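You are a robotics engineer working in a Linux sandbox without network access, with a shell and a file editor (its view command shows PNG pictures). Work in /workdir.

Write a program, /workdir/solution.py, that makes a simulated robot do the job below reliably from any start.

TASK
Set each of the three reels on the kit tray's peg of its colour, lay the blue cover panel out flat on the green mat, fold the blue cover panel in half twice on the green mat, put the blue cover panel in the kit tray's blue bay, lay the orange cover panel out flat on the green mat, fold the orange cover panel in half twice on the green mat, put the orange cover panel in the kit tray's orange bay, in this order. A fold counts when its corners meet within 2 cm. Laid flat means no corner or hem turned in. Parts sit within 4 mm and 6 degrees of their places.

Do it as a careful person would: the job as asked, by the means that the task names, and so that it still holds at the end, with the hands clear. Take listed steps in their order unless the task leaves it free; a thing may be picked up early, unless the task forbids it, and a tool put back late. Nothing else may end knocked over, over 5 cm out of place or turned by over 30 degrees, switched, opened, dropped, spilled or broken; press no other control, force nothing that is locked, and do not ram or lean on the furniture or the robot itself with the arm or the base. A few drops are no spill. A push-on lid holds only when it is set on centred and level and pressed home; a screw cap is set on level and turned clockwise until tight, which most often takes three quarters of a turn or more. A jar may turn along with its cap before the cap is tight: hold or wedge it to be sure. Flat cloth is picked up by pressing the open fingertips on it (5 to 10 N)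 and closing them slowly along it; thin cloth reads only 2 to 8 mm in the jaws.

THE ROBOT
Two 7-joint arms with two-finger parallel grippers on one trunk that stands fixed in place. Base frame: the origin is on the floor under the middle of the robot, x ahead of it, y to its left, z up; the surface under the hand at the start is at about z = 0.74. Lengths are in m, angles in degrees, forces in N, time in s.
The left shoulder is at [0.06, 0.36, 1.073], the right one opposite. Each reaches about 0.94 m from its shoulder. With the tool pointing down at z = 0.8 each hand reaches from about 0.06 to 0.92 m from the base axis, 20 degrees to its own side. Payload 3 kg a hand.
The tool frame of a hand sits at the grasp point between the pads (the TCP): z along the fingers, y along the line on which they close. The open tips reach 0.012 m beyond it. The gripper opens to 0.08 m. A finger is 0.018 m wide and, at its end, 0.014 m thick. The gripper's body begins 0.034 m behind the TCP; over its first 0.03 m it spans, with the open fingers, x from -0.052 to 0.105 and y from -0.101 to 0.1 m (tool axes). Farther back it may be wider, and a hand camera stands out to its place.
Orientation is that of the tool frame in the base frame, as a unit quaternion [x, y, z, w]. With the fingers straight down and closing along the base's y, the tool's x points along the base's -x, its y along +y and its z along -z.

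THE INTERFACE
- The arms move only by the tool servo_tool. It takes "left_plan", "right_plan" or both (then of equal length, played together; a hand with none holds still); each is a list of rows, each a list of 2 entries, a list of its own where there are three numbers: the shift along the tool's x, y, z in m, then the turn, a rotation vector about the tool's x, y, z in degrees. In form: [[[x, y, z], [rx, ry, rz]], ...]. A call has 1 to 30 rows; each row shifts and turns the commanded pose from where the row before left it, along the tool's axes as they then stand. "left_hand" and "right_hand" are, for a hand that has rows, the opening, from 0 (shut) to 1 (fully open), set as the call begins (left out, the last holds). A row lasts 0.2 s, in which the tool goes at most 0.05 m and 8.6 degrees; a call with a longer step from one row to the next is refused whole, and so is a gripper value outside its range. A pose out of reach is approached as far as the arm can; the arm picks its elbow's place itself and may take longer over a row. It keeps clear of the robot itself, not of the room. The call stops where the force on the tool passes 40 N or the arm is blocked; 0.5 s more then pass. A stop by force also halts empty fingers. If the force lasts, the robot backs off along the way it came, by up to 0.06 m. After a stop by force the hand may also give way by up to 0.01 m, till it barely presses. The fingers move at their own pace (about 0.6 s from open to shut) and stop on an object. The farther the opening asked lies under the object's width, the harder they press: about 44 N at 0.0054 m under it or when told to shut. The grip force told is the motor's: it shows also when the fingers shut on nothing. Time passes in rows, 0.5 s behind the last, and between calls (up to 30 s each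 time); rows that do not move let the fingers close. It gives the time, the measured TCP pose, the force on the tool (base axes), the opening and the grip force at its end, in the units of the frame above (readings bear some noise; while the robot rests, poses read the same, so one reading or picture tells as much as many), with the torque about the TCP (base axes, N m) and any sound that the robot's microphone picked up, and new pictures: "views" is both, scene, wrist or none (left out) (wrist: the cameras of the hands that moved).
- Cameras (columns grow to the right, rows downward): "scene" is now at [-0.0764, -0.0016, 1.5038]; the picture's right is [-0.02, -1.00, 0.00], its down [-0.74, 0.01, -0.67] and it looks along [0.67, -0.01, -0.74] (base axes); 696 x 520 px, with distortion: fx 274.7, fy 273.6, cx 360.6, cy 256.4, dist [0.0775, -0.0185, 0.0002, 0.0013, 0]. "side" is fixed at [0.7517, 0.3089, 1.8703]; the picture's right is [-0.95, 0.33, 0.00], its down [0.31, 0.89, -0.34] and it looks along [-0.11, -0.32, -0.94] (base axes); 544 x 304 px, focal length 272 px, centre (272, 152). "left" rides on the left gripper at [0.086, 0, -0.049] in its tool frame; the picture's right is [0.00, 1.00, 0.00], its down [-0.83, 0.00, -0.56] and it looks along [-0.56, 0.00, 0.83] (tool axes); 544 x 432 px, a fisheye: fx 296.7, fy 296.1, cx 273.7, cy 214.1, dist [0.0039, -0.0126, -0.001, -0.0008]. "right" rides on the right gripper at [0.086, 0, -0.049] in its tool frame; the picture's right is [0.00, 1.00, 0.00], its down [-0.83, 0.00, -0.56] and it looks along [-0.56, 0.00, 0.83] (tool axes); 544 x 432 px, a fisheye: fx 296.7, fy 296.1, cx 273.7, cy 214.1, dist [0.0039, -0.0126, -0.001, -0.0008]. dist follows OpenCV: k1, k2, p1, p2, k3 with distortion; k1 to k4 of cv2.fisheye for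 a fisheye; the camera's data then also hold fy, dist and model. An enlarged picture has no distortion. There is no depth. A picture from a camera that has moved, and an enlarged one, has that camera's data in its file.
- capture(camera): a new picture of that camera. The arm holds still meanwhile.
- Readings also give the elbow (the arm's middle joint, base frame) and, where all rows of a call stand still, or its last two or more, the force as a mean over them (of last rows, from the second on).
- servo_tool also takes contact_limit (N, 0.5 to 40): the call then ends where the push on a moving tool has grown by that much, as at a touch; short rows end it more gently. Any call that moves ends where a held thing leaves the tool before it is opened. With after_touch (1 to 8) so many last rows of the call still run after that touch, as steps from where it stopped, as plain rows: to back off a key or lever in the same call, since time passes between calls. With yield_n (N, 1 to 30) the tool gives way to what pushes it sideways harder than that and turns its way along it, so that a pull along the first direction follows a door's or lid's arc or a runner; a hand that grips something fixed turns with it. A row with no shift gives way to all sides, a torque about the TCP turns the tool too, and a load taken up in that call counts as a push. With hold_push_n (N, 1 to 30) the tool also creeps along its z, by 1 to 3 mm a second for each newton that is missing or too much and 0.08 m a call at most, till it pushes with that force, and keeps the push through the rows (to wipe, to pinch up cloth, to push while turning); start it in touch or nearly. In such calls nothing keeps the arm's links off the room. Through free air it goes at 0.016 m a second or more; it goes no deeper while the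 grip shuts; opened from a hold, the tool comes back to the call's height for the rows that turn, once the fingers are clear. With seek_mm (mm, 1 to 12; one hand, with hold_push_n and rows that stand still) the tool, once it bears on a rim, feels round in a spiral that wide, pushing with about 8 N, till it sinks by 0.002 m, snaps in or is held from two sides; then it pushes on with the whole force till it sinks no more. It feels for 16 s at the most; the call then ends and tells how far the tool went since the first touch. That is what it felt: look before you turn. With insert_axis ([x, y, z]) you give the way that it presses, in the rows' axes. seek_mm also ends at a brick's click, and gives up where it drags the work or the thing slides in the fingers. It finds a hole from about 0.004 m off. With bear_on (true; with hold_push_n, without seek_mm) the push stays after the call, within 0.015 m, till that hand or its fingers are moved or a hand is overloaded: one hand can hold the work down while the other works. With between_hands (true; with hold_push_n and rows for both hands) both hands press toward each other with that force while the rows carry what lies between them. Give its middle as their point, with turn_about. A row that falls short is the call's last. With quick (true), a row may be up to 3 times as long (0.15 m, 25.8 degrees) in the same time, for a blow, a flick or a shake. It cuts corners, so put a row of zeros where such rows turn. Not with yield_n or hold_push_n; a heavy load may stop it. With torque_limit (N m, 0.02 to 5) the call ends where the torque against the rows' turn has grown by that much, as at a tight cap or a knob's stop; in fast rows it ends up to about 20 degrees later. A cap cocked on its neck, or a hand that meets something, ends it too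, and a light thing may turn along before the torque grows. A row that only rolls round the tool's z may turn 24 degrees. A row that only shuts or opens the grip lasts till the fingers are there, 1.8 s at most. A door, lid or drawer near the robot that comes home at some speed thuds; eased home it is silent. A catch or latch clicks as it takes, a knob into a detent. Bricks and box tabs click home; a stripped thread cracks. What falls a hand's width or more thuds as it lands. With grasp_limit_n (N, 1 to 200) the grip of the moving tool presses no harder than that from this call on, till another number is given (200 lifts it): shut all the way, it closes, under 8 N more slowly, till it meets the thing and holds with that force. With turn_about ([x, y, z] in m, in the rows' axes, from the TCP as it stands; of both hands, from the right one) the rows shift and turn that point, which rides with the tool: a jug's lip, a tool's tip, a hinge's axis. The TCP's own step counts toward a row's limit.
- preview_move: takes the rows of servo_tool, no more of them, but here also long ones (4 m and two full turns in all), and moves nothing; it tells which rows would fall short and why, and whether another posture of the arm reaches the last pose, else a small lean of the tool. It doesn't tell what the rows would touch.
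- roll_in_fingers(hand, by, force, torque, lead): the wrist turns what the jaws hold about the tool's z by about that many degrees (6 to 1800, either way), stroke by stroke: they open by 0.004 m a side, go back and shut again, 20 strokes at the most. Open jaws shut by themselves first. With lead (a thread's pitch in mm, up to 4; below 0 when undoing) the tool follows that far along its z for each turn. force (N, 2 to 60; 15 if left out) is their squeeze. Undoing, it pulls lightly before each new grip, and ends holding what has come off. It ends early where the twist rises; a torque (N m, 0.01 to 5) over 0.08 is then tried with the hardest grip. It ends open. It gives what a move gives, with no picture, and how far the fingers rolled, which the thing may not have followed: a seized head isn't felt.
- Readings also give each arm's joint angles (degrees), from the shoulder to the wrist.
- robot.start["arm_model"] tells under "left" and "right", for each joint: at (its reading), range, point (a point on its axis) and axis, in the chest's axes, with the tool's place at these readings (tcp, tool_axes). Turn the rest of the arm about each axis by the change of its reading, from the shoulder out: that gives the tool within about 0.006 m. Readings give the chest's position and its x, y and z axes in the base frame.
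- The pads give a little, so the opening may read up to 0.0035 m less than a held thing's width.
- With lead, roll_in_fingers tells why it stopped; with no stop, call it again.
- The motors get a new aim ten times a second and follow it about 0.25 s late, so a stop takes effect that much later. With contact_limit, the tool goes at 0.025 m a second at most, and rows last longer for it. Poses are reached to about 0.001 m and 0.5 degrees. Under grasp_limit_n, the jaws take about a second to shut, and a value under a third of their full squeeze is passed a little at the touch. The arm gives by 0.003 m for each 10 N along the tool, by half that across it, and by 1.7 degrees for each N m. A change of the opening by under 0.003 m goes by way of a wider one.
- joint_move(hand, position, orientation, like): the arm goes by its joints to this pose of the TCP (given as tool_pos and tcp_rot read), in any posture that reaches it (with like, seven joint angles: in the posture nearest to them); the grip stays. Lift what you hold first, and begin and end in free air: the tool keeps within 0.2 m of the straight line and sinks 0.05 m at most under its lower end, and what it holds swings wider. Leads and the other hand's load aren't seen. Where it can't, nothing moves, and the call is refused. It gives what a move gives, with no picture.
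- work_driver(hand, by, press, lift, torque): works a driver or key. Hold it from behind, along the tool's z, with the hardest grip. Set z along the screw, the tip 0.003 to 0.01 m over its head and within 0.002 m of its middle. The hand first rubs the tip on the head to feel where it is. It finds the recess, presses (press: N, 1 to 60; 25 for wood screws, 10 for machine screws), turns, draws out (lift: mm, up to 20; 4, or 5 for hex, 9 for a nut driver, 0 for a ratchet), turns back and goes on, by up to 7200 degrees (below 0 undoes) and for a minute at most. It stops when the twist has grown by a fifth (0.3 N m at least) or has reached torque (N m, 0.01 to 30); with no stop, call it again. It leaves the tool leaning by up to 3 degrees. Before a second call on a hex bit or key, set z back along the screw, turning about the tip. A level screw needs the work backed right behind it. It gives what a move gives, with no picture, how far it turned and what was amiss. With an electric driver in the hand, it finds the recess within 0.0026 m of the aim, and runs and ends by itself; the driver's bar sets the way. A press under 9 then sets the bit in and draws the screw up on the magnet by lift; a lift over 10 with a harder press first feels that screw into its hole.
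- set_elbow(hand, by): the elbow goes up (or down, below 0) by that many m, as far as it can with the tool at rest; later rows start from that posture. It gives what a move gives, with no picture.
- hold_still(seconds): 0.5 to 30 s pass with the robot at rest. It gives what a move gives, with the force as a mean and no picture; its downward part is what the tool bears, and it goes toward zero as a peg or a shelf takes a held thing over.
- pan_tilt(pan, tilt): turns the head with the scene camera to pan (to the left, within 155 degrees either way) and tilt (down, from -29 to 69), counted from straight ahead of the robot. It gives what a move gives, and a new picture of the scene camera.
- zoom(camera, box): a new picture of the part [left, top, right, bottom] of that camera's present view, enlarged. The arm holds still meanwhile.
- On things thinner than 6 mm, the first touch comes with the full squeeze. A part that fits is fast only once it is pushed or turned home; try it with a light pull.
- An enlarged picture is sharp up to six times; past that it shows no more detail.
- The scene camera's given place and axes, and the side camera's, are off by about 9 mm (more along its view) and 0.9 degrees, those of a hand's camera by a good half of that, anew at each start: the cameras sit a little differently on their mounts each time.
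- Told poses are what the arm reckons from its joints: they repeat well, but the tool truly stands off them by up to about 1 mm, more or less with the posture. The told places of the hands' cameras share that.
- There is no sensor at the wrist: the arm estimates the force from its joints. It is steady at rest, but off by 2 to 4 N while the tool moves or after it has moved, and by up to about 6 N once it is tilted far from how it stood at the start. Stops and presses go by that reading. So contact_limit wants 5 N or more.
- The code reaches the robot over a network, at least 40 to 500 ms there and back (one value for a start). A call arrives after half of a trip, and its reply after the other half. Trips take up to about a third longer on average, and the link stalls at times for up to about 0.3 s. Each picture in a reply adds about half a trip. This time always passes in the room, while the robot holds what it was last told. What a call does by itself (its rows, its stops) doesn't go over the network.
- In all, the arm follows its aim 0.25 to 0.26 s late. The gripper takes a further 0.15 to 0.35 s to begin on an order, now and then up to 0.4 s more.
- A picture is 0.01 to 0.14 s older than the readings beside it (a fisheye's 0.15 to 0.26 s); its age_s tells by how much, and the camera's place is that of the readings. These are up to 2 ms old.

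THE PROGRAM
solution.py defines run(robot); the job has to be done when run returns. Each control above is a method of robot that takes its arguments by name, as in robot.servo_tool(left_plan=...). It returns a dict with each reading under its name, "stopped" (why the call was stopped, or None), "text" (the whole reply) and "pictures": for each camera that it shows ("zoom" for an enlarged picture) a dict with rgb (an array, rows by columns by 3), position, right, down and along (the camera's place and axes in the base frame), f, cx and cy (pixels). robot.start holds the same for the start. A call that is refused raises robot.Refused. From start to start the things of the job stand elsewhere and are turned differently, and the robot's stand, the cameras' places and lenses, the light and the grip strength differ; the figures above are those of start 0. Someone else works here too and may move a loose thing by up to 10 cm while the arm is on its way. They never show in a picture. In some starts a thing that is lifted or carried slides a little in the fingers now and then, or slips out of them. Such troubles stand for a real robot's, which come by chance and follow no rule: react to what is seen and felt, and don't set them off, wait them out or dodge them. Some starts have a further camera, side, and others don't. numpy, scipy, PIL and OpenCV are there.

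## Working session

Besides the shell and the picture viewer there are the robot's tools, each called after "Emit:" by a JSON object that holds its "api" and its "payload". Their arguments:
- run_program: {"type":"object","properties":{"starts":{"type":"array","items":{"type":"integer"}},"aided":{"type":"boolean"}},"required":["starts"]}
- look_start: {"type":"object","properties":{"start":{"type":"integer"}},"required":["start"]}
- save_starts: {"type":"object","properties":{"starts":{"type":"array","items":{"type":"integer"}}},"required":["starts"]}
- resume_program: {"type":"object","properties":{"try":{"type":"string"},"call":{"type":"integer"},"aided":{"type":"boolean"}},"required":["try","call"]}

Start 0 reads:
time_s: 0.0
left_tool_pos: [0.4726, 0.2471, 1.012]
left_tcp_rot: [0.0, 1.0, 0.0, 0.0]
left_ft_force: [0.0, 0.0, 0.0]
left_moment: [0.0, 0.0, 0.0]
left_gripper_width: 0.0799
left_grasp_force: 0.0
left_joint angles: [7.6, -16.3, 7.6, 145.7, 2.8, 50.6, 13.1]
left_elbow: [0.0481, 0.3511, 1.3989]
right_tool_pos: [0.5727, -0.165, 1.0132]
right_tcp_rot: [0.0, 1.0, 0.0, 0.0]
right_ft_force: [0.0, 0.0, 0.0]
right_moment: [0.0, 0.0, 0.0]
right_gripper_width: 0.0799
right_grasp_force: 0.0
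right_joint angles: [15.8, 3.8, 5.1, 122.8, -0.4, 53.4, 21.1]
right_elbow: [0.1568, -0.325, 1.383]
chest position: [0.0, -0.0, 1.0727]
chest axes: [[1.0, -0.0002, 0.0], [0.0002, 1.0, 0.0], [0.0, 0.0, 1.0]]
head pan, tilt: [-1.1, 47.7]
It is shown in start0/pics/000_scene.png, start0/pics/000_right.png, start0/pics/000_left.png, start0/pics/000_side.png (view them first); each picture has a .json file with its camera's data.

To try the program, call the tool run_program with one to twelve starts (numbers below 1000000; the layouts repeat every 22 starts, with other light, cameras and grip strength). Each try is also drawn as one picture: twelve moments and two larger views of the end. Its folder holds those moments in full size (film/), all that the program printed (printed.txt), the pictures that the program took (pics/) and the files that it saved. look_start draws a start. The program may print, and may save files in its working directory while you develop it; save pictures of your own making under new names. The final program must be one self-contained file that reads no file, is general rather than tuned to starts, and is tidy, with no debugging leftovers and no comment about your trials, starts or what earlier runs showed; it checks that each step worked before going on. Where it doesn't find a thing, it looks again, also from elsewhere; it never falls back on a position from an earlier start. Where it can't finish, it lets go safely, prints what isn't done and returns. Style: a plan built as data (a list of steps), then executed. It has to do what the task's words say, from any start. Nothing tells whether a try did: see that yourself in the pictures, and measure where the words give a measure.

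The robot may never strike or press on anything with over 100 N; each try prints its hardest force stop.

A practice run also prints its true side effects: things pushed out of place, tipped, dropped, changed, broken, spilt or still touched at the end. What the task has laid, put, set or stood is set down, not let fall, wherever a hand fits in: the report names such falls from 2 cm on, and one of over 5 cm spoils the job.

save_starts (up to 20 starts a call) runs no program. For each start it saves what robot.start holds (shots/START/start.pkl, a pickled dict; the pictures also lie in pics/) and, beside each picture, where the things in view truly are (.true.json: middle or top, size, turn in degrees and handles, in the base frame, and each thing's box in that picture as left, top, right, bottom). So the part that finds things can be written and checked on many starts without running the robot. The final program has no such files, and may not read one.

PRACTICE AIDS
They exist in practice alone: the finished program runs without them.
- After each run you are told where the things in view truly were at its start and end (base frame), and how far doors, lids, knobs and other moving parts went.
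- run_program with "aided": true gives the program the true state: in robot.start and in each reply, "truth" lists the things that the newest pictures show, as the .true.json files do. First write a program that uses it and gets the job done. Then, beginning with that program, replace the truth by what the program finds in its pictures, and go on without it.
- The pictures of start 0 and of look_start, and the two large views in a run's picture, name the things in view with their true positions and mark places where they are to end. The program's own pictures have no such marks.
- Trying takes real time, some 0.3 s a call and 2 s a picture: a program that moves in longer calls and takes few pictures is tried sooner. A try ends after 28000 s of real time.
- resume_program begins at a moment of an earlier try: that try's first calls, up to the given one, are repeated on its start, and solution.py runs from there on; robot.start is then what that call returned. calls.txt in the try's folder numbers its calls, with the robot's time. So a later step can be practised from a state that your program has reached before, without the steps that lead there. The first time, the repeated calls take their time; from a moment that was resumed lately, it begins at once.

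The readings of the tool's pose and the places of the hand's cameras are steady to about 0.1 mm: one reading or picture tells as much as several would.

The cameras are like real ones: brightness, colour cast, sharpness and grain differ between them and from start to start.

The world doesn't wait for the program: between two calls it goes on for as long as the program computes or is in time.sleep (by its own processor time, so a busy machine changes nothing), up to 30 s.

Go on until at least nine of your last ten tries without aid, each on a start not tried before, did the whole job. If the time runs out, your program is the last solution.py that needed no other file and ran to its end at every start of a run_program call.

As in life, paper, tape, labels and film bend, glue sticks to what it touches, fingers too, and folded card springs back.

```bash
cd /workdir; ls -laR . | head -50; cat start0/pics/*.json; nproc; free -g; python3 -c "import sys, numpy, scipy, cv2, PIL; print(sys.version, numpy.__version__, scipy.__version__, cv2.__version__)"
```

```text
.:
total 16
drwxr-xr-x  4 agent agent 4096 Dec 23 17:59 .
drwxr-xr-x 22 root  root  4096 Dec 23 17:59 ..
drwxr-xr-x  2 agent agent 4096 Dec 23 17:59 pics
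drwxr-xr-x  3 agent agent 4096 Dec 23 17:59 start0

./pics:
total 8
drwxr-xr-x 2 agent agent 4096 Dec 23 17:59 .
drwxr-xr-x 4 agent agent 4096 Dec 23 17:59 ..

./start0:
total 12
drwxr-xr-x 3 agent agent 4096 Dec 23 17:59 .
drwxr-xr-x 4 agent agent 4096 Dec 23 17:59 ..
drwxr-xr-x 2 agent agent 4096 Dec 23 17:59 pics

./start0/pics:
total 1332
drwxr-xr-x 2 agent agent   4096 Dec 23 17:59 .
drwxr-xr-x 3 agent agent   4096 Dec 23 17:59 ..
-rw-r--r-- 1 agent agent    268 Jan  1  1970 000_left.json
-rw-r--r-- 1 agent agent 268408 Jan  1  1970 000_left.png
-rw-r--r-- 1 agent agent    274 Jan  1  1970 000_right.json
-rw-r--r-- 1 agent agent 293530 Jan  1  1970 000_right.png
-rw-r--r-- 1 agent agent    277 Jan  1  1970 000_scene.json
-rw-r--r-- 1 agent agent 507110 Jan  1  1970 000_scene.png
-rw-r--r-- 1 agent agent    197 Jan  1  1970 000_side.json
-rw-r--r-- 1 agent agent 262776 Jan  1  1970 000_side.png
{"position": [0.3867, 0.247, 1.0609], "right": [0.0006, 1.0, 0.0], "down": [0.8274, -0.0006, 0.5616], "along": [0.5616, -0.0003, -0.8274], "f": 296.7, "cx": 273.7, "cy": 214.1, "fy": 296.1, "dist": [0.0039, -0.0126, -0.001, -0.0008], "model": "fisheye", "age_s": 0.24}{"position": [0.4873, -0.1653, 1.0622], "right": [-0.0001, 1.0, 0.0002], "down": [0.8271, -0.0001, 0.5619], "along": [0.5619, 0.0002, -0.8271], "f": 296.7, "cx": 273.7, "cy": 214.1, "fy": 296.1, "dist": [0.0039, -0.0126, -0.001, -0.0008], "model": "fisheye", "age_s": 0.195}{"position": [-0.0764, -0.0016, 1.5038], "right": [-0.0192, -0.9998, 0.0], "down": [-0.7399, 0.0142, -0.6726], "along": [0.6724, -0.0129, -0.74], "f": 274.7, "cx": 360.6, "cy": 256.4, "fy": 273.6, "dist": [0.0775, -0.0185, 0.0002, 0.0013, 0], "model": "radial", "age_s": 0.095}{"position": [0.7517, 0.3089, 1.8703], "right": [-0.9457, 0.325, 0.0],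 "down": [0.3055, 0.8891, -0.3409], "along": [-0.1108, -0.3224, -0.9401], "f": 271.7, "cx": 272.0, "cy": 152.0, "age_s": 0.107}2
               total        used        free      shared  buff/cache   available
Mem:               3           0           3           0           0           3
Swap:              0           0           0
3.13.15 (main, Aug  5 2026, 12:25:43) [GCC 15.3.0] 2.3.5 1.16.1 4.12.0
```

View /workdir/start0/pics/000_scene.png

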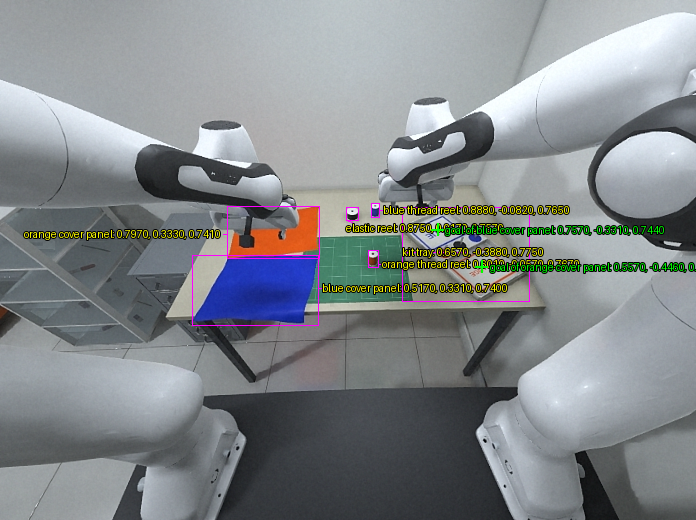

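View /workdir/start0/pics/000_right.png

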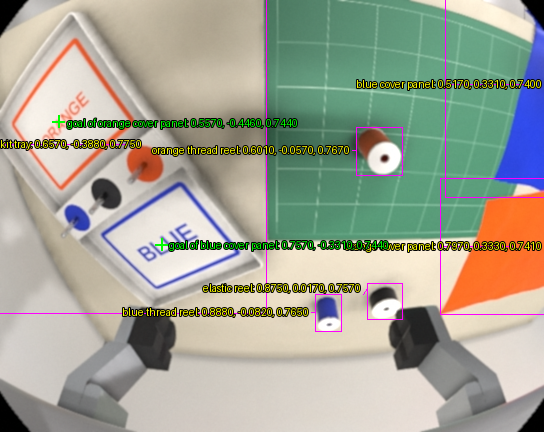

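View /workdir/start0/pics/000_left.png

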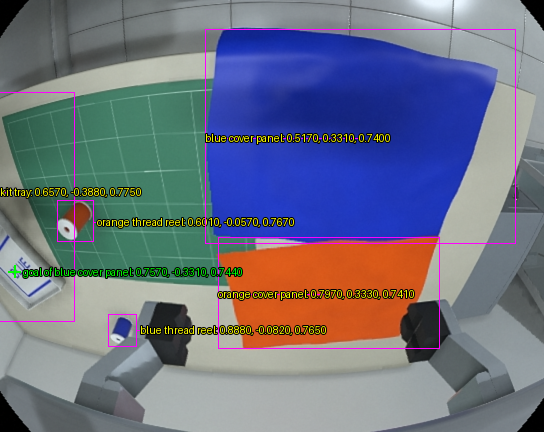

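View /workdir/start0/pics/000_side.png

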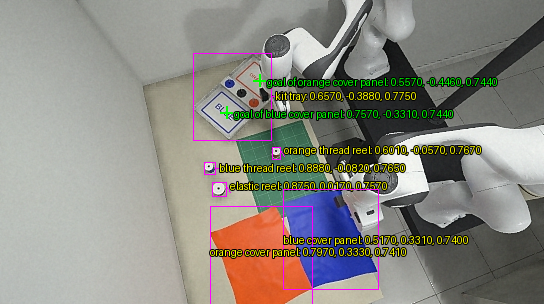

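Emit:
{"api": "save_starts", "payload": {"starts": [0,1,2,3,4,5,6,7,8,9,10,11,12,13,14,15,16,17,18,19]}}

```text
shots/0: start.pkl, pics/000_scene.true.json, pics/000_right.true.json, pics/000_left.true.json, pics/000_side.true.json
shots/1: start.pkl, pics/000_scene.true.json, pics/000_right.true.json, pics/000_left.true.json, pics/000_side.true.json
shots/2: start.pkl, pics/000_scene.true.json, pics/000_right.true.json, pics/000_left.true.json, pics/000_side.true.json
shots/3: start.pkl, pics/000_scene.true.json, pics/000_right.true.json, pics/000_left.true.json, pics/000_side.true.json
shots/4: start.pkl, pics/000_scene.true.json, pics/000_right.true.json, pics/000_left.true.json, pics/000_side.true.json
shots/5: start.pkl, pics/000_scene.true.json, pics/000_right.true.json, pics/000_left.true.json, pics/000_side.true.json
shots/6: start.pkl, pics/000_scene.true.json, pics/000_right.true.json, pics/000_left.true.json, pics/000_side.true.json
shots/7: start.pkl, pics/000_scene.true.json, pics/000_right.true.json, pics/000_left.true.json, pics/000_side.true.json
shots/8: start.pkl, pics/000_scene.true.json, pics/000_right.true.json, pics/000_left.true.json, pics/000_side.true.json
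shots/9: start.pkl, pics/000_scene.true.json, pics/000_right.true.json, pics/000_left.true.json, pics/000_side.true.json
shots/10: start.pkl, pics/000_scene.true.json, pics/000_right.true.json, pics/000_left.true.json, pics/000_side.true.json
shots/11: start.pkl, pics/000_scene.true.json, pics/000_right.true.json, pics/000_left.true.json, pics/000_side.true.json
shots/12: start.pkl, pics/000_scene.true.json, pics/000_right.true.json, pics/000_left.true.json, pics/000_side.true.json
shots/13: start.pkl, pics/000_scene.true.json, pics/000_right.true.json, pics/000_left.true.json, pics/000_side.true.json
shots/14: start.pkl, pics/000_scene.true.json, pics/000_right.true.json, pics/000_left.true.json, pics/000_side.true.json
shots/15: start.pkl, pics/000_scene.true.json, pics/000_right.true.json, pics/000_left.true.json, pics/000_side.true.json
shots/16: start.pkl, pics/000_scene.true.json, pics/000_right.true.json, pics/000_left.true.json, pics/000_side.true.json
shots/17: start.pkl, pics/000_scene.true.json, pics/000_right.true.json, pics/000_left.true.json, pics/000_side.true.json
shots/18: start.pkl, pics/000_scene.true.json, pics/000_right.true.json, pics/000_left.true.json, pics/000_side.true.json
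shots/19: start.pkl, pics/000_scene.true.json, pics/000_right.true.json, pics/000_left.true.json, pics/000_side.true.json
```

Emit:
{"api": "save_starts", "payload": {"starts": [20,21,22,23]}}

```text
shots/20: start.pkl, pics/000_scene.true.json, pics/000_right.true.json, pics/000_left.true.json, pics/000_side.true.json
shots/21: start.pkl, pics/000_scene.true.json, pics/000_right.true.json, pics/000_left.true.json, pics/000_side.true.json
shots/22: start.pkl, pics/000_scene.true.json, pics/000_right.true.json, pics/000_left.true.json, pics/000_side.true.json
shots/23: start.pkl, pics/000_scene.true.json, pics/000_right.true.json, pics/000_left.true.json, pics/000_side.true.json
```

```bash
cd /workdir; ls shots/0 shots/0/pics; cat shots/0/pics/000_scene.true.json; echo; python3 -c "
import pickle
d=pickle.load(open('shots/0/start.pkl','rb'))
for k,v in d.items():
    if k=='pictures':
        for c,p in v.items(): print(c,{a:(b if a!='rgb' else b.shape) for a,b in p.items()})
    else: print(repr(k),':',v)
"
```

```text
shots/0:
pics
start.pkl

shots/0/pics:
000_left.json
000_left.png
000_left.true.json
000_right.json
000_right.png
000_right.true.json
000_scene.json
000_scene.png
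000_scene.true.json
000_side.json
000_side.png
000_side.true.json
{"time_s": 0.0, "things": [{"name": "kit tray", "centre": [0.657, -0.388, 0.775], "size": [0.236, 0.412, 0.07], "yaw": 120.0, "tilt": 0, "foot_top_z": [0.74, 0.81], "box": [402, 207, 529, 301]}, {"name": "orange thread reel", "centre": [0.601, -0.057, 0.767], "size": [0.036, 0.036, 0.05], "yaw": 143.0, "tilt": 0, "foot_top_z": [0.742, 0.792], "box": [368, 250, 378, 267]}, {"name": "blue thread reel", "centre": [0.888, -0.082, 0.765], "size": [0.036, 0.036, 0.05], "yaw": -56.0, "tilt": 0, "foot_top_z": [0.74, 0.79], "box": [371, 203, 379, 217]}, {"name": "elastic reel", "centre": [0.875, 0.017, 0.757], "size": [0.05, 0.05, 0.034], "yaw": 139.0, "tilt": 0, "foot_top_z": [0.74, 0.774], "box": [346, 207, 358, 220]}, {"name": "blue cover panel", "centre": [0.517, 0.331, 0.74], "corners": [[0.664, 0.491, 0.741], [0.384, 0.517, 0.737], [0.377, 0.177, 0.711], [0.642, 0.15, 0.742]], "top_z": 0.743, "own_corners": [[0.384, 0.517, 0.737], [0.377, 0.177, 0.711], [0.642, 0.15, 0.742], [0.664, 0.491, 0.741]], "lies_open": 1.0, "box": [192, 255, 318, 325]}, {"name": "green mat", "top": [0.59, 0.015, 0.742], "size": [0.39, 0.32], "yaw": -90.0}, {"name": "kit tray's blue bay", "top": [0.757, -0.331, 0.744], "size": [0.23, 0.175], "yaw": 120.0}, {"name": "orange cover panel", "centre": [0.797, 0.333, 0.741], "corners": [[0.959, 0.171, 0.74], [0.925, 0.51, 0.74], [0.644, 0.49, 0.743], [0.678, 0.152, 0.742]], "top_z": 0.744, "own_corners": [[0.959, 0.171, 0.74], [0.925, 0.51, 0.74], [0.644, 0.49, 0.743], [0.678, 0.152, 0.742]], "lies_open": 1.0, "box": [227, 206, 319, 258]}, {"name": "kit tray's orange bay", "top": [0.557, -0.446, 0.744], "size": [0.23, 0.175], "yaw": 120.0}]}
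'stopped' : None
'text' : time_s: 0.0
left_tool_pos: [0.4726, 0.2471, 1.012]
left_tcp_rot: [0.0, 1.0, 0.0, 0.0]
left_ft_force: [0.0, 0.0, 0.0]
left_moment: [0.0, 0.0, 0.0]
left_gripper_width: 0.0799
left_grasp_force: 0.0
left_joint angles: [7.6, -16.3, 7.6, 145.7, 2.8, 50.6, 13.1]
left_elbow: [0.0481, 0.3511, 1.3989]
right_tool_pos: [0.5727, -0.165, 1.0132]
right_tcp_rot: [0.0, 1.0, 0.0, 0.0]
right_ft_force: [0.0, 0.0, 0.0]
right_moment: [0.0, 0.0, 0.0]
right_gripper_width: 0.0799
right_grasp_force: 0.0
right_joint angles: [15.8, 3.8, 5.1, 122.8, -0.4, 53.4, 21.1]
right_elbow: [0.1568, -0.325, 1.383]
chest position: [0.0, -0.0, 1.0727]
chest axes: [[1.0, -0.0002, 0.0], [0.0002, 1.0, 0.0], [0.0, 0.0, 1.0]]
head pan, tilt: [-1.1, 47.7]
'time_s' : 0.0
'left_tool_pos' : [0.4726, 0.2471, 1.012]
'left_tcp_rot' : [0.0, 1.0, 0.0, 0.0]
'left_ft_force' : [0.0, 0.0, 0.0]
'left_moment' : [0.0, 0.0, 0.0]
'left_gripper_width' : 0.0799
'left_grasp_force' : 0.0
'left_joint angles' : [7.6, -16.3, 7.6, 145.7, 2.8, 50.6, 13.1]
'left_elbow' : [0.0481, 0.3511, 1.3989]
'right_tool_pos' : [0.5727, -0.165, 1.0132]
'right_tcp_rot' : [0.0, 1.0, 0.0, 0.0]
'right_ft_force' : [0.0, 0.0, 0.0]
'right_moment' : [0.0, 0.0, 0.0]
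'right_gripper_width' : 0.0799
'right_grasp_force' : 0.0
'right_joint angles' : [15.8, 3.8, 5.1, 122.8, -0.4, 53.4, 21.1]
'right_elbow' : [0.1568, -0.325, 1.383]
'chest position' : [0.0, -0.0, 1.0727]
'chest axes' : [[1.0, -0.0002, 0.0], [0.0002, 1.0, 0.0], [0.0, 0.0, 1.0]]
'head pan, tilt' : [-1.1, 47.7]
scene {'position': array([-0.0764, -0.0016,  1.5038]), 'right': array([-0.0192, -0.9998,  0.    ]), 'down': array([-0.7399,  0.0142, -0.6726]), 'along': array([ 0.6724, -0.0129, -0.74  ]), 'f': 274.7, 'cx': 360.6, 'cy': 256.4, 'fy': 273.6, 'dist': array([ 0.0775, -0.0185,  0.0002,  0.0013,  0.    ]), 'model': 'radial', 'age_s': 0.095, 'rgb': (520, 696, 3)}
right {'position': array([ 0.4873, -0.1653,  1.0622]), 'right': array([-1.e-04,  1.e+00,  2.e-04]), 'down': array([ 8.271e-01, -1.000e-04,  5.619e-01]), 'along': array([ 5.619e-01,  2.000e-04, -8.271e-01]), 'f': 296.7, 'cx': 273.7, 'cy': 214.1, 'fy': 296.1, 'dist': array([ 0.0039, -0.0126, -0.001 , -0.0008]), 'model': 'fisheye', 'age_s': 0.195, 'rgb': (432, 544, 3)}
left {'position': array([0.3867, 0.247 , 1.0609]), 'right': array([6.e-04, 1.e+00, 0.e+00]), 'down': array([ 8.274e-01, -6.000e-04,  5.616e-01]), 'along': array([ 5.616e-01, -3.000e-04, -8.274e-01]), 'f': 296.7, 'cx': 273.7, 'cy': 214.1, 'fy': 296.1, 'dist': array([ 0.0039, -0.0126, -0.001 , -0.0008]), 'model': 'fisheye', 'age_s': 0.24, 'rgb': (432, 544, 3)}
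side {'position': array([0.7517, 0.3089, 1.8703]), 'right': array([-0.9457,  0.325 ,  0.    ]), 'down': array([ 0.3055,  0.8891, -0.3409]), 'along': array([-0.1108, -0.3224, -0.9401]), 'f': 271.7, 'cx': 272.0, 'cy': 152.0, 'age_s': 0.107, 'rgb': (304, 544, 3)}
'arm_model' : {'left': {'at': [7.6, -16.35, 7.62, 145.69, 2.82, 50.56, 13.11], 'range': [[-164.0, 164.0], [-99.0, 99.0], [-164.0, 164.0], [6.0, 174.0], [-164.0, 164.0], [-33.0, 179.0], [-209.0, 119.0]], 'point': [[0.06, 0.36, 0.0], [0.06, 0.36, 0.0], [-0.0282, 0.3718, 0.3032], [0.0482, 0.3505, 0.3262], [0.387, 0.2673, 0.1459], [0.387, 0.2673, 0.1459], [0.4727, 0.2472, 0.0389]], 'axis': [[0.0, 0.0, -1.0], [0.1322, 0.9912, 0.0], [0.279, -0.0372, -0.9596], [0.2572, 0.9656, 0.0373], [-0.752, 0.1757, 0.6353], [0.2271, 0.9739, -0.0006], [0.0003, 0.0006, 1.0]], 'slides': [False, False, False, False, False, False, False], 'tcp': [0.4727, 0.2472, -0.0611], 'tool_axes': [[-1.0, 0.0003, 0.0003], [0.0003, 1.0, -0.0006], [-0.0003, -0.0006, -1.0]]}, 'right': {'at': [15.77, 3.78, 5.14, 122.83, -0.44, 53.43, 21.14], 'range': [[-164.0, 164.0], [-99.0, 99.0], [-164.0, 164.0], [6.0, 174.0], [-164.0, 164.0], [-33.0, 179.0], [-209.0, 119.0]], 'point': [[0.06, -0.36, 0.0], [0.06, -0.36, 0.0], [0.08, -0.3543, 0.3153], [0.1569, -0.325, 0.3099], [0.4906, -0.1966, 0.1472], [0.4906, -0.1966, 0.1472], [0.5726, -0.1648, 0.0402]], 'axis': [[0.0, 0.0, 1.0], [-0.2718, 0.9624, 0.0], [0.0634, 0.0179, 0.9978], [-0.3567, 0.9342, 0.0059], [0.7488, 0.2896, -0.5961], [-0.3609, 0.9326, -0.0003], [-0.0002, -0.0004, -1.0]], 'slides': [False, False, False, False, False, False, False], 'tcp': [0.5726, -0.1649, -0.0598], 'tool_axes': [[-1.0, -0.0003, 0.0002], [-0.0003, 1.0, -0.0004], [-0.0002, -0.0004, -1.0]]}}
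```

```bash
cd /workdir; pip list 2>/dev/null; which gcc g++
```

```text
which: no gcc in (/usr/local/sbin:/usr/local/bin:/usr/sbin:/usr/bin:/sbin:/bin)
which: no g++ in (/usr/local/sbin:/usr/local/bin:/usr/sbin:/usr/bin:/sbin:/bin)
```

```bash
cd /workdir; mkdir -p dev; cat > dev/summ.py <<'E'
import json,glob,pickle
for s in range(24):
    T={}
    for f in glob.glob(f'shots/{s}/pics/*.true.json'):
        for t in json.load(open(f))['things']: T[t['name']]=t
    d=pickle.load(open(f'shots/{s}/start.pkl','rb'))
    print('==',s,list(d['pictures']), d['left_tool_pos'],d['right_tool_pos'],d['chest position'],d['head pan, tilt'])
    for n in sorted(T):
        t=T[n]
        if 'panel' in n: print('  ',n,t['centre'],t['own_corners'],t['top_z'],t['lies_open'])
        elif 'bay' in n: print('  ',n,t['top'],t['size'],t['yaw'])
        else: print('  ',n,t.get('centre',t.get('top')),t['size'],t['yaw'],t.get('tilt'))
E
python3 dev/summ.py
```

```text
== 0 ['scene', 'right', 'left', 'side'] [0.4726, 0.2471, 1.012] [0.5727, -0.165, 1.0132] [0.0, -0.0, 1.0727] [-1.1, 47.7]
   blue cover panel [0.517, 0.331, 0.74] [[0.384, 0.517, 0.737], [0.377, 0.177, 0.711], [0.642, 0.15, 0.742], [0.664, 0.491, 0.741]] 0.743 1.0
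   blue thread reel [0.888, -0.082, 0.765] [0.036, 0.036, 0.05] -56.0 0
   elastic reel [0.875, 0.017, 0.757] [0.05, 0.05, 0.034] 139.0 0
   green mat [0.59, 0.015, 0.742] [0.39, 0.32] -90.0 None
   kit tray [0.657, -0.388, 0.775] [0.236, 0.412, 0.07] 120.0 0
   kit tray's blue bay [0.757, -0.331, 0.744] [0.23, 0.175] 120.0
   kit tray's orange bay [0.557, -0.446, 0.744] [0.23, 0.175] 120.0
   orange cover panel [0.797, 0.333, 0.741] [[0.959, 0.171, 0.74], [0.925, 0.51, 0.74], [0.644, 0.49, 0.743], [0.678, 0.152, 0.742]] 0.744 1.0
   orange thread reel [0.601, -0.057, 0.767] [0.036, 0.036, 0.05] 143.0 0
== 1 ['scene', 'right', 'left', 'side'] [0.5902, 0.1264, 1.061] [0.6196, -0.2891, 1.0523] [-0.0, -0.0, 1.0731] [-7.9, 53.8]
   blue cover panel [0.36, 0.196, 0.739] [[0.226, 0.366, 0.705], [0.232, 0.026, 0.718], [0.503, 0.03, 0.742], [0.488, 0.371, 0.742]] 0.743 1.0
   blue thread reel [0.779, -0.116, 0.765] [0.036, 0.036, 0.05] -84.0 0
   elastic reel [0.687, -0.154, 0.757] [0.05, 0.05, 0.034] 28.0 0
   green mat [0.44, -0.135, 0.742] [0.39, 0.32] -90.0 None
   kit tray [0.573, -0.367, 0.777] [0.236, 0.412, 0.07] -100.0 1
   kit tray's blue bay [0.459, -0.348, 0.746] [0.23, 0.175] -100.0
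   kit tray's orange bay [0.687, -0.386, 0.745] [0.23, 0.175] -100.0
   orange cover panel [0.593, 0.208, 0.741] [[0.777, 0.072, 0.74], [0.693, 0.402, 0.74], [0.418, 0.341, 0.743], [0.502, 0.011, 0.742]] 0.745 1.0
   orange thread reel [0.483, 0.008, 0.767] [0.036, 0.036, 0.05] 112.0 0
== 2 ['scene', 'right', 'left', 'side'] [0.4973, 0.2731, 1.0678] [0.6323, -0.1452, 1.0813] [0.0, 0.0002, 1.073] [3.3, 53.6]
   blue cover panel [0.36, 0.404, 0.739] [[0.219, 0.562, 0.695], [0.236, 0.224, 0.735], [0.516, 0.25, 0.744], [0.473, 0.589, 0.741]] 0.744 1.0
   blue thread reel [0.518, 0.053, 0.767] [0.036, 0.036, 0.05] -137.0 0
   elastic reel [0.524, -0.054, 0.759] [0.05, 0.05, 0.034] 80.0 0
   green mat [0.44, 0.065, 0.742] [0.39, 0.32] -90.0 None
   kit tray [0.556, -0.322, 0.775] [0.236, 0.412, 0.07] 68.0 0
   kit tray's blue bay [0.663, -0.365, 0.744] [0.23, 0.175] 68.0
   kit tray's orange bay [0.449, -0.279, 0.744] [0.23, 0.175] 68.0
   orange cover panel [0.611, 0.384, 0.741] [[0.788, 0.239, 0.74], [0.721, 0.573, 0.74], [0.443, 0.525, 0.742], [0.511, 0.191, 0.742]] 0.745 1.0
   orange thread reel [0.707, -0.012, 0.765] [0.036, 0.036, 0.05] -157.0 0
== 3 ['scene', 'right', 'left', 'side'] [0.604, 0.2949, 1.0158] [0.5363, -0.1377, 1.0137] [-0.0001, 0.0, 1.073] [0.1, 50.6]
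   blue cover panel [0.46, 0.274, 0.739] [[0.326, 0.45, 0.714], [0.33, 0.109, 0.714], [0.597, 0.103, 0.742], [0.594, 0.445, 0.742]] 0.744 1.0
   blue thread reel [0.723, 0.074, 0.765] [0.036, 0.036, 0.05] 174.0 0
   elastic reel [0.781, -0.124, 0.757] [0.05, 0.05, 0.034] 43.0 0
   green mat [0.54, -0.035, 0.742] [0.39, 0.32] -90.0 None
   kit tray [0.55, -0.21, 0.777] [0.236, 0.412, 0.07] -4.0 0
   kit tray's blue bay [0.542, -0.325, 0.746] [0.23, 0.175] -4.0
   kit tray's orange bay [0.557, -0.094, 0.746] [0.23, 0.175] -4.0
   orange cover panel [0.687, 0.26, 0.741] [[0.863, 0.114, 0.74], [0.798, 0.449, 0.74], [0.52, 0.402, 0.743], [0.585, 0.068, 0.742]] 0.745 1.0
   orange thread reel [0.819, -0.009, 0.765] [0.036, 0.036, 0.05] -60.0 0
== 4 ['scene', 'right', 'left', 'side'] [0.4666, 0.2626, 1.0678] [0.509, -0.1446, 1.0497] [-0.0001, -0.0002, 1.0731] [-0.9, 52.1]
   blue cover panel [0.405, 0.334, 0.739] [[0.269, 0.498, 0.696], [0.283, 0.159, 0.721], [0.555, 0.174, 0.742], [0.525, 0.514, 0.742]] 0.744 0.99
   blue thread reel [0.846, 0.064, 0.765] [0.036, 0.036, 0.05] -121.0 0
   elastic reel [0.831, -0.036, 0.757] [0.05, 0.05, 0.034] 49.0 0
   green mat [0.49, 0.015, 0.742] [0.39, 0.32] -90.0 None
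   kit tray [0.611, -0.382, 0.775] [0.236, 0.412, 0.07] 113.0 0
   kit tray's blue bay [0.717, -0.337, 0.744] [0.23, 0.175] 113.0
   kit tray's orange bay [0.504, -0.427, 0.744] [0.23, 0.175] 113.0
   orange cover panel [0.693, 0.365, 0.741] [[0.784, 0.154, 0.74], [0.878, 0.482, 0.74], [0.609, 0.567, 0.741], [0.516, 0.24, 0.741]] 0.743 1.0
   orange thread reel [0.543, -0.133, 0.767] [0.036, 0.036, 0.05] -99.0 0
== 5 ['scene', 'right', 'left', 'side'] [0.6206, 0.2235, 0.9932] [0.5905, -0.3152, 1.0772] [0.0, 0.0001, 1.073] [-4.4, 50.8]
   blue cover panel [0.472, 0.314, 0.74] [[0.322, 0.482, 0.723], [0.337, 0.142, 0.737], [0.618, 0.15, 0.744], [0.598, 0.491, 0.741]] 0.744 1.0
   blue thread reel [0.811, -0.141, 0.765] [0.036, 0.036, 0.05] -64.0 0
   elastic reel [0.573, -0.107, 0.759] [0.05, 0.05, 0.034] 40.0 0
   green mat [0.54, -0.035, 0.742] [0.39, 0.32] -90.0 None
   kit tray [0.591, -0.384, 0.775] [0.236, 0.412, 0.07] 96.0 0
   kit tray's blue bay [0.706, -0.372, 0.744] [0.23, 0.175] 96.0
   kit tray's orange bay [0.476, -0.396, 0.744] [0.23, 0.175] 96.0
   orange cover panel [0.741, 0.312, 0.741] [[0.843, 0.107, 0.74], [0.92, 0.439, 0.74], [0.647, 0.51, 0.741], [0.57, 0.178, 0.741]] 0.743 1.0
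   orange thread reel [0.84, -0.034, 0.765] [0.036, 0.036, 0.05] -39.0 0
== 6 ['scene', 'right', 'left', 'side'] [0.5028, 0.1759, 0.9923] [0.5137, -0.2492, 0.9913] [0.0001, 0.0002, 1.0731] [0.6, 54.5]
   blue cover panel [0.361, 0.309, 0.739] [[0.219, 0.458, 0.688], [0.246, 0.123, 0.738], [0.524, 0.163, 0.74], [0.465, 0.499, 0.741]] 0.744 1.0
   blue thread reel [0.659, -0.08, 0.765] [0.036, 0.036, 0.05] -173.0 0
   elastic reel [0.727, 0.016, 0.757] [0.05, 0.05, 0.034] 134.0 0
   green mat [0.44, -0.035, 0.742] [0.39, 0.32] -90.0 None
   kit tray [0.602, -0.413, 0.775] [0.236, 0.412, 0.07] -95.0 0
   kit tray's blue bay [0.487, -0.403, 0.744] [0.23, 0.175] -95.0
   kit tray's orange bay [0.717, -0.423, 0.744] [0.23, 0.175] -95.0
   orange cover panel [0.625, 0.292, 0.741] [[0.743, 0.096, 0.74], [0.793, 0.433, 0.74], [0.515, 0.482, 0.741], [0.466, 0.145, 0.742]] 0.744 1.0
   orange thread reel [0.634, -0.15, 0.765] [0.036, 0.036, 0.05] 151.0 0
== 7 ['scene', 'right', 'left', 'side'] [0.6357, 0.2451, 1.0584] [0.5344, -0.2118, 1.0393] [0.0, 0.0001, 1.0728] [-5.5, 54.6]
   blue cover panel [0.362, 0.304, 0.74] [[0.224, 0.468, 0.702], [0.232, 0.128, 0.732], [0.512, 0.144, 0.743], [0.482, 0.484, 0.741]] 0.743 1.0
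   blue thread reel [0.547, -0.031, 0.767] [0.036, 0.036, 0.05] -47.0 0
   elastic reel [0.657, -0.113, 0.757] [0.05, 0.05, 0.034] 174.0 0
   green mat [0.44, -0.035, 0.742] [0.39, 0.32] -90.0 None
   kit tray [0.491, -0.407, 0.775] [0.236, 0.412, 0.07] 106.0 0
   kit tray's blue bay [0.602, -0.376, 0.744] [0.23, 0.175] 106.0
   kit tray's orange bay [0.38, -0.438, 0.744] [0.23, 0.175] 106.0
   orange cover panel [0.615, 0.27, 0.741] [[0.791, 0.124, 0.74], [0.726, 0.459, 0.74], [0.448, 0.412, 0.742], [0.513, 0.078, 0.742]] 0.744 1.0
   orange thread reel [0.509, -0.159, 0.767] [0.036, 0.036, 0.05] 70.0 0
== 8 ['scene', 'right', 'left', 'side'] [0.4763, 0.225, 1.0764] [0.492, -0.2129, 1.0498] [0.0, -0.0001, 1.0731] [-1.0, 49.7]
   blue cover panel [0.476, 0.296, 0.741] [[0.338, 0.479, 0.739], [0.328, 0.138, 0.728], [0.606, 0.119, 0.742], [0.619, 0.46, 0.741]] 0.743 1.0
   blue thread reel [0.804, -0.129, 0.765] [0.036, 0.036, 0.05] -44.0 0
   elastic reel [0.602, -0.143, 0.759] [0.05, 0.05, 0.034] -58.0 0
   green mat [0.54, -0.035, 0.742] [0.39, 0.32] -90.0 None
   kit tray [0.598, -0.368, 0.775] [0.236, 0.412, 0.07] -91.0 0
   kit tray's blue bay [0.483, -0.366, 0.744] [0.23, 0.175] -91.0
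   kit tray's orange bay [0.714, -0.369, 0.744] [0.23, 0.175] -91.0
   orange cover panel [0.737, 0.227, 0.741] [[0.856, 0.031, 0.74], [0.904, 0.368, 0.74], [0.627, 0.416, 0.741], [0.578, 0.079, 0.742]] 0.745 1.0
   orange thread reel [0.756, -0.038, 0.765] [0.036, 0.036, 0.05] -32.0 0
== 9 ['scene', 'right', 'left', 'side'] [0.6134, 0.3266, 1.034] [0.5204, -0.1655, 1.0438] [0.0001, 0.0001, 1.0728] [1.9, 52.5]
   blue cover panel [0.421, 0.371, 0.74] [[0.292, 0.561, 0.74], [0.277, 0.222, 0.71], [0.54, 0.187, 0.744], [0.571, 0.527, 0.741]] 0.744 1.0
   blue thread reel [0.532, 0.018, 0.767] [0.036, 0.036, 0.05] -61.0 0
   elastic reel [0.765, 0.017, 0.757] [0.05, 0.05, 0.034] 91.0 0
   green mat [0.49, 0.015, 0.742] [0.39, 0.32] -90.0 None
   kit tray [0.647, -0.317, 0.776] [0.236, 0.412, 0.07] -132.0 0
   kit tray's blue bay [0.561, -0.239, 0.746] [0.23, 0.175] -132.0
   kit tray's orange bay [0.732, -0.394, 0.745] [0.23, 0.175] -132.0
   orange cover panel [0.69, 0.361, 0.741] [[0.771, 0.148, 0.74], [0.878, 0.472, 0.74], [0.612, 0.566, 0.741], [0.51, 0.24, 0.741]] 0.748 1.0
   orange thread reel [0.7, 0.163, 0.765] [0.036, 0.036, 0.05] 152.0 0
== 10 ['scene', 'right', 'left', 'side'] [0.6061, 0.2515, 1.0797] [0.4909, -0.2867, 1.0415] [-0.0002, 0.0002, 1.0732] [-6.8, 46.8]
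   blue cover panel [0.507, 0.22, 0.739] [[0.377, 0.388, 0.7], [0.382, 0.048, 0.718], [0.653, 0.057, 0.742], [0.631, 0.397, 0.742]] 0.743 0.99
   blue thread reel [0.784, -0.01, 0.765] [0.036, 0.036, 0.05] 16.0 0
   elastic reel [0.612, -0.151, 0.759] [0.05, 0.05, 0.034] 82.0 0
   green mat [0.59, -0.085, 0.742] [0.39, 0.32] -90.0 None
   kit tray [0.695, -0.374, 0.776] [0.236, 0.412, 0.07] 92.0 1
   kit tray's blue bay [0.81, -0.371, 0.745] [0.23, 0.175] 92.0
   kit tray's orange bay [0.579, -0.377, 0.745] [0.23, 0.175] 92.0
   orange cover panel [0.757, 0.22, 0.741] [[0.924, 0.063, 0.74], [0.88, 0.401, 0.74], [0.599, 0.373, 0.743], [0.643, 0.035, 0.742]] 0.745 1.0
   orange thread reel [0.848, -0.078, 0.765] [0.036, 0.036, 0.05] 99.0 0
== 11 ['scene', 'right', 'left', 'side'] [0.5906, 0.3171, 1.0315] [0.6494, -0.1922, 0.9953] [0.0, 0.0, 1.0732] [0.8, 52.4]
   blue cover panel [0.424, 0.368, 0.74] [[0.282, 0.547, 0.737], [0.279, 0.206, 0.731], [0.558, 0.194, 0.743], [0.562, 0.535, 0.741]] 0.744 1.0
   blue thread reel [0.738, -0.027, 0.765] [0.036, 0.036, 0.05] -67.0 0
   elastic reel [0.585, -0.076, 0.759] [0.05, 0.05, 0.034] -107.0 0
   green mat [0.49, 0.015, 0.742] [0.39, 0.32] -90.0 None
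   kit tray [0.582, -0.393, 0.775] [0.236, 0.412, 0.07] -100.0 0
   kit tray's blue bay [0.468, -0.373, 0.744] [0.23, 0.175] -100.0
   kit tray's orange bay [0.696, -0.413, 0.744] [0.23, 0.175] -100.0
   orange cover panel [0.666, 0.338, 0.741] [[0.862, 0.22, 0.741], [0.748, 0.541, 0.74], [0.48, 0.454, 0.742], [0.595, 0.133, 0.742]] 0.745 1.0
   orange thread reel [0.435, -0.108, 0.767] [0.036, 0.036, 0.05] -1.0 0
== 12 ['scene', 'right', 'left', 'side'] [0.6506, 0.1535, 0.9934] [0.5154, -0.2601, 1.0252] [-0.0002, 0.0, 1.0732] [-9.0, 53.0]
   blue cover panel [0.434, 0.261, 0.741] [[0.291, 0.44, 0.74], [0.288, 0.098, 0.738], [0.569, 0.088, 0.743], [0.572, 0.429, 0.74]] 0.743 1.0
   blue thread reel [0.598, -0.12, 0.767] [0.036, 0.036, 0.05] 58.0 0
   elastic reel [0.492, -0.195, 0.759] [0.05, 0.05, 0.034] -102.0 0
   green mat [0.49, -0.085, 0.742] [0.39, 0.32] -90.0 None
   kit tray [0.639, -0.469, 0.775] [0.236, 0.412, 0.07] -97.0 0
   kit tray's blue bay [0.524, -0.455, 0.744] [0.23, 0.175] -97.0
   kit tray's orange bay [0.753, -0.483, 0.744] [0.23, 0.175] -97.0
   orange cover panel [0.663, 0.282, 0.741] [[0.784, 0.087, 0.74], [0.828, 0.425, 0.74], [0.55, 0.47, 0.741], [0.506, 0.132, 0.741]] 0.743 1.0
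   orange thread reel [0.749, -0.094, 0.765] [0.036, 0.036, 0.05] 39.0 0
== 13 ['scene', 'right', 'left', 'side'] [0.5061, 0.2206, 0.9983] [0.5038, -0.208, 1.0679] [-0.0001, 0.0002, 1.0731] [0.2, 52.4]
   blue cover panel [0.406, 0.372, 0.739] [[0.278, 0.549, 0.709], [0.282, 0.209, 0.705], [0.541, 0.199, 0.744], [0.542, 0.541, 0.741]] 0.744 1.0
   blue thread reel [0.58, -0.104, 0.767] [0.036, 0.036, 0.05] 163.0 0
   elastic reel [0.497, -0.058, 0.759] [0.05, 0.05, 0.034] 34.0 0
   green mat [0.49, 0.015, 0.742] [0.39, 0.32] -90.0 None
   kit tray [0.541, -0.359, 0.775] [0.236, 0.412, 0.07] -80.0 0
   kit tray's blue bay [0.428, -0.379, 0.744] [0.23, 0.175] -80.0
   kit tray's orange bay [0.655, -0.339, 0.744] [0.23, 0.175] -80.0
   orange cover panel [0.696, 0.285, 0.741] [[0.87, 0.136, 0.74], [0.81, 0.472, 0.74], [0.531, 0.43, 0.743], [0.592, 0.096, 0.742]] 0.744 1.0
   orange thread reel [0.708, 0.066, 0.765] [0.036, 0.036, 0.05] 81.0 0
== 14 ['scene', 'right', 'left', 'side'] [0.5463, 0.2714, 0.9957] [0.5597, -0.1992, 0.9952] [-0.0, 0.0, 1.073] [2.3, 51.5]
   blue cover panel [0.42, 0.364, 0.74] [[0.278, 0.543, 0.733], [0.278, 0.202, 0.725], [0.555, 0.191, 0.744], [0.558, 0.532, 0.742]] 0.744 1.0
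   blue thread reel [0.713, -0.091, 0.765] [0.036, 0.036, 0.05] 73.0 0
   elastic reel [0.508, -0.112, 0.759] [0.05, 0.05, 0.034] -9.0 0
   green mat [0.49, 0.015, 0.742] [0.39, 0.32] -90.0 None
   kit tray [0.602, -0.393, 0.775] [0.236, 0.412, 0.07] 93.0 0
   kit tray's blue bay [0.717, -0.387, 0.744] [0.23, 0.175] 93.0
   kit tray's orange bay [0.487, -0.398, 0.744] [0.23, 0.175] 93.0
   orange cover panel [0.695, 0.357, 0.741] [[0.871, 0.211, 0.74], [0.806, 0.545, 0.74], [0.528, 0.499, 0.743], [0.593, 0.166, 0.742]] 0.745 1.0
   orange thread reel [0.777, -0.067, 0.765] [0.036, 0.036, 0.05] -29.0 0
== 15 ['scene', 'right', 'left', 'side'] [0.5122, 0.3118, 1.0562] [0.6644, -0.2045, 1.0461] [-0.0002, -0.0, 1.0728] [3.5, 52.2]
   blue cover panel [0.415, 0.367, 0.739] [[0.269, 0.511, 0.688], [0.305, 0.177, 0.74], [0.583, 0.226, 0.74], [0.514, 0.56, 0.741]] 0.744 1.0
   blue thread reel [0.691, -0.184, 0.765] [0.036, 0.036, 0.05] 1.0 0
   elastic reel [0.761, -0.151, 0.757] [0.05, 0.05, 0.034] 135.0 0
   green mat [0.49, 0.015, 0.742] [0.39, 0.32] -90.0 None
   kit tray [0.496, -0.183, 0.777] [0.236, 0.412, 0.07] -173.0 1
   kit tray's blue bay [0.481, -0.069, 0.747] [0.23, 0.175] -173.0
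   kit tray's orange bay [0.511, -0.298, 0.745] [0.23, 0.175] -173.0
   orange cover panel [0.656, 0.342, 0.741] [[0.824, 0.187, 0.74], [0.777, 0.524, 0.74], [0.497, 0.493, 0.742], [0.544, 0.156, 0.742]] 0.744 1.0
   orange thread reel [0.796, 0.03, 0.765] [0.036, 0.036, 0.05] -173.0 0
== 16 ['scene', 'right', 'left', 'side'] [0.5319, 0.2341, 1.006] [0.6215, -0.2006, 1.0075] [-0.0, -0.0002, 1.073] [1.9, 51.0]
   blue cover panel [0.42, 0.382, 0.74] [[0.272, 0.552, 0.722], [0.284, 0.211, 0.736], [0.565, 0.217, 0.74], [0.548, 0.558, 0.741]] 0.743 1.0
   blue thread reel [0.618, -0.146, 0.767] [0.036, 0.036, 0.05] -35.0 0
   elastic reel [0.561, 0.019, 0.759] [0.05, 0.05, 0.034] -138.0 0
   green mat [0.49, 0.015, 0.742] [0.39, 0.32] -90.0 None
   kit tray [0.586, -0.357, 0.775] [0.236, 0.412, 0.07] -98.0 0
   kit tray's blue bay [0.472, -0.34, 0.744] [0.23, 0.175] -98.0
   kit tray's orange bay [0.7, -0.374, 0.744] [0.23, 0.175] -98.0
   orange cover panel [0.637, 0.272, 0.741] [[0.771, 0.086, 0.74], [0.792, 0.427, 0.74], [0.511, 0.452, 0.742], [0.491, 0.112, 0.742]] 0.744 1.0
   orange thread reel [0.76, -0.068, 0.765] [0.036, 0.036, 0.05] 114.0 0
== 17 ['scene', 'right', 'left', 'side'] [0.507, 0.3107, 1.0453] [0.5877, -0.1939, 1.0142] [0.0001, -0.0, 1.0729] [1.1, 52.9]
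   blue cover panel [0.406, 0.358, 0.739] [[0.272, 0.517, 0.691], [0.283, 0.178, 0.731], [0.561, 0.203, 0.744], [0.521, 0.542, 0.742]] 0.744 0.99
   blue thread reel [0.546, 0.022, 0.767] [0.036, 0.036, 0.05] -169.0 0
   elastic reel [0.592, -0.112, 0.759] [0.05, 0.05, 0.034] -14.0 0
   green mat [0.49, 0.015, 0.742] [0.39, 0.32] -90.0 None
   kit tray [0.625, -0.348, 0.775] [0.236, 0.412, 0.07] 113.0 0
   kit tray's blue bay [0.731, -0.304, 0.744] [0.23, 0.175] 113.0
   kit tray's orange bay [0.518, -0.393, 0.744] [0.23, 0.175] 113.0
   orange cover panel [0.642, 0.355, 0.741] [[0.763, 0.161, 0.74], [0.807, 0.499, 0.74], [0.529, 0.543, 0.742], [0.485, 0.205, 0.743]] 0.745 1.0
   orange thread reel [0.471, -0.077, 0.767] [0.036, 0.036, 0.05] -53.0 0
== 18 ['scene', 'right', 'left', 'side'] [0.6659, 0.1928, 1.0799] [0.6016, -0.3074, 1.0505] [-0.0001, 0.0, 1.0731] [-10.6, 57.1]
   blue cover panel [0.401, 0.231, 0.738] [[0.272, 0.398, 0.693], [0.281, 0.058, 0.713], [0.547, 0.068, 0.742], [0.524, 0.409, 0.741]] 0.744 0.98
   blue thread reel [0.789, -0.08, 0.765] [0.036, 0.036, 0.05] 156.0 0
   elastic reel [0.707, -0.064, 0.757] [0.05, 0.05, 0.034] -94.0 0
   green mat [0.49, -0.085, 0.742] [0.39, 0.32] -90.0 None
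   kit tray [0.573, -0.461, 0.775] [0.236, 0.412, 0.07] 93.0 0
   kit tray's blue bay [0.688, -0.454, 0.744] [0.23, 0.175] 93.0
   kit tray's orange bay [0.458, -0.467, 0.744] [0.23, 0.175] 93.0
   orange cover panel [0.664, 0.266, 0.741] [[0.789, 0.074, 0.74], [0.827, 0.413, 0.74], [0.548, 0.452, 0.741], [0.51, 0.113, 0.743]] 0.744 1.0
   orange thread reel [0.721, -0.237, 0.765] [0.036, 0.036, 0.05] -95.0 0
== 19 ['scene', 'right', 'left', 'side'] [0.591, 0.2543, 1.0637] [0.6091, -0.2192, 1.009] [0.0, 0.0, 1.073] [-0.5, 49.9]
   blue cover panel [0.473, 0.31, 0.74] [[0.321, 0.467, 0.709], [0.349, 0.13, 0.738], [0.629, 0.156, 0.743], [0.587, 0.495, 0.74]] 0.743 1.0
   blue thread reel [0.846, -0.058, 0.765] [0.036, 0.036, 0.05] 23.0 0
   elastic reel [0.588, -0.005, 0.759] [0.05, 0.05, 0.034] 12.0 0
   green mat [0.54, -0.035, 0.742] [0.39, 0.32] -90.0 None
   kit tray [0.617, -0.355, 0.776] [0.236, 0.412, 0.07] 16.0 0
   kit tray's blue bay [0.648, -0.466, 0.745] [0.23, 0.175] 16.0
   kit tray's orange bay [0.586, -0.244, 0.746] [0.23, 0.175] 16.0
   orange cover panel [0.703, 0.349, 0.741] [[0.872, 0.194, 0.74], [0.823, 0.532, 0.74], [0.543, 0.499, 0.742], [0.592, 0.162, 0.743]] 0.744 1.0
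   orange thread reel [0.778, -0.089, 0.765] [0.036, 0.036, 0.05] 7.0 0
== 20 ['scene', 'right', 'left', 'side'] [0.5177, 0.2086, 1.0431] [0.5766, -0.2419, 1.0687] [-0.0, 0.0, 1.0728] [-5.1, 50.2]
   blue cover panel [0.505, 0.322, 0.739] [[0.377, 0.501, 0.711], [0.387, 0.162, 0.699], [0.638, 0.148, 0.742], [0.643, 0.489, 0.742]] 0.743 0.99
   blue thread reel [0.882, 0.098, 0.765] [0.036, 0.036, 0.05] 132.0 0
   elastic reel [0.647, -0.013, 0.759] [0.05, 0.05, 0.034] -49.0 0
   green mat [0.59, 0.015, 0.742] [0.39, 0.32] -90.0 None
   kit tray [0.696, -0.395, 0.775] [0.236, 0.412, 0.07] 117.0 0
   kit tray's blue bay [0.799, -0.343, 0.744] [0.23, 0.175] 117.0
   kit tray's orange bay [0.593, -0.447, 0.744] [0.23, 0.175] 117.0
   orange cover panel [0.8, 0.329, 0.741] [[0.999, 0.216, 0.74], [0.878, 0.534, 0.74], [0.612, 0.441, 0.742], [0.733, 0.122, 0.742]] 0.744 1.0
   orange thread reel [0.836, -0.127, 0.765] [0.036, 0.036, 0.05] 139.0 0
== 21 ['scene', 'right', 'left', 'side'] [0.5416, 0.3225, 1.0859] [0.5473, -0.1314, 1.0018] [-0.0, -0.0, 1.0729] [2.7, 53.1]
   blue cover panel [0.412, 0.35, 0.739] [[0.269, 0.497, 0.688], [0.299, 0.162, 0.738], [0.577, 0.206, 0.743], [0.514, 0.541, 0.741]] 0.744 1.0
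   blue thread reel [0.444, -0.156, 0.767] [0.036, 0.036, 0.05] -84.0 0
   elastic reel [0.747, -0.009, 0.757] [0.05, 0.05, 0.034] 157.0 0
   green mat [0.49, 0.015, 0.742] [0.39, 0.32] -90.0 None
   kit tray [0.654, -0.374, 0.775] [0.236, 0.412, 0.07] -97.0 0
   kit tray's blue bay [0.539, -0.359, 0.744] [0.23, 0.175] -97.0
   kit tray's orange bay [0.768, -0.388, 0.744] [0.23, 0.175] -97.0
   orange cover panel [0.685, 0.273, 0.741] [[0.757, 0.055, 0.74], [0.88, 0.374, 0.74], [0.62, 0.482, 0.741], [0.497, 0.165, 0.742]] 0.745 1.0
   orange thread reel [0.479, -0.041, 0.767] [0.036, 0.036, 0.05] -141.0 0
== 22 ['scene', 'right', 'left', 'side'] [0.5139, 0.3114, 1.0571] [0.5925, -0.1536, 0.9926] [0.0, 0.0001, 1.073] [-1.7, 47.8]
   blue cover panel [0.517, 0.331, 0.74] [[0.384, 0.518, 0.737], [0.377, 0.177, 0.711], [0.642, 0.151, 0.742], [0.664, 0.491, 0.741]] 0.743 1.0
   blue thread reel [0.888, -0.082, 0.765] [0.036, 0.036, 0.05] -56.0 0
   elastic reel [0.875, 0.017, 0.757] [0.05, 0.05, 0.034] 139.0 0
   green mat [0.59, 0.015, 0.742] [0.39, 0.32] -90.0 None
   kit tray [0.657, -0.388, 0.775] [0.236, 0.412, 0.07] 120.0 0
   kit tray's blue bay [0.757, -0.33, 0.744] [0.23, 0.175] 120.0
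   kit tray's orange bay [0.557, -0.446, 0.744] [0.23, 0.175] 120.0
   orange cover panel [0.797, 0.333, 0.741] [[0.959, 0.171, 0.74], [0.925, 0.51, 0.74], [0.644, 0.491, 0.743], [0.678, 0.152, 0.742]] 0.744 1.0
   orange thread reel [0.601, -0.056, 0.767] [0.036, 0.036, 0.05] 143.0 0
== 23 ['scene', 'right', 'left', 'side'] [0.4993, 0.138, 1.0594] [0.5311, -0.3497, 1.029] [0.0001, 0.0002, 1.0731] [-6.7, 54.1]
   blue cover panel [0.36, 0.196, 0.739] [[0.226, 0.366, 0.705], [0.232, 0.026, 0.718], [0.503, 0.03, 0.742], [0.488, 0.371, 0.742]] 0.743 1.0
   blue thread reel [0.779, -0.116, 0.765] [0.036, 0.036, 0.05] -84.0 0
   elastic reel [0.687, -0.153, 0.757] [0.05, 0.05, 0.034] 28.0 0
   green mat [0.44, -0.135, 0.742] [0.39, 0.32] -90.0 None
   kit tray [0.573, -0.367, 0.777] [0.236, 0.412, 0.07] -100.0 1
   kit tray's blue bay [0.459, -0.347, 0.746] [0.23, 0.175] -100.0
   kit tray's orange bay [0.687, -0.386, 0.745] [0.23, 0.175] -100.0
   orange cover panel [0.592, 0.208, 0.741] [[0.777, 0.072, 0.74], [0.693, 0.403, 0.74], [0.418, 0.341, 0.743], [0.502, 0.011, 0.742]] 0.745 1.0
   orange thread reel [0.483, 0.009, 0.767] [0.036, 0.036, 0.05] 112.0 0
```

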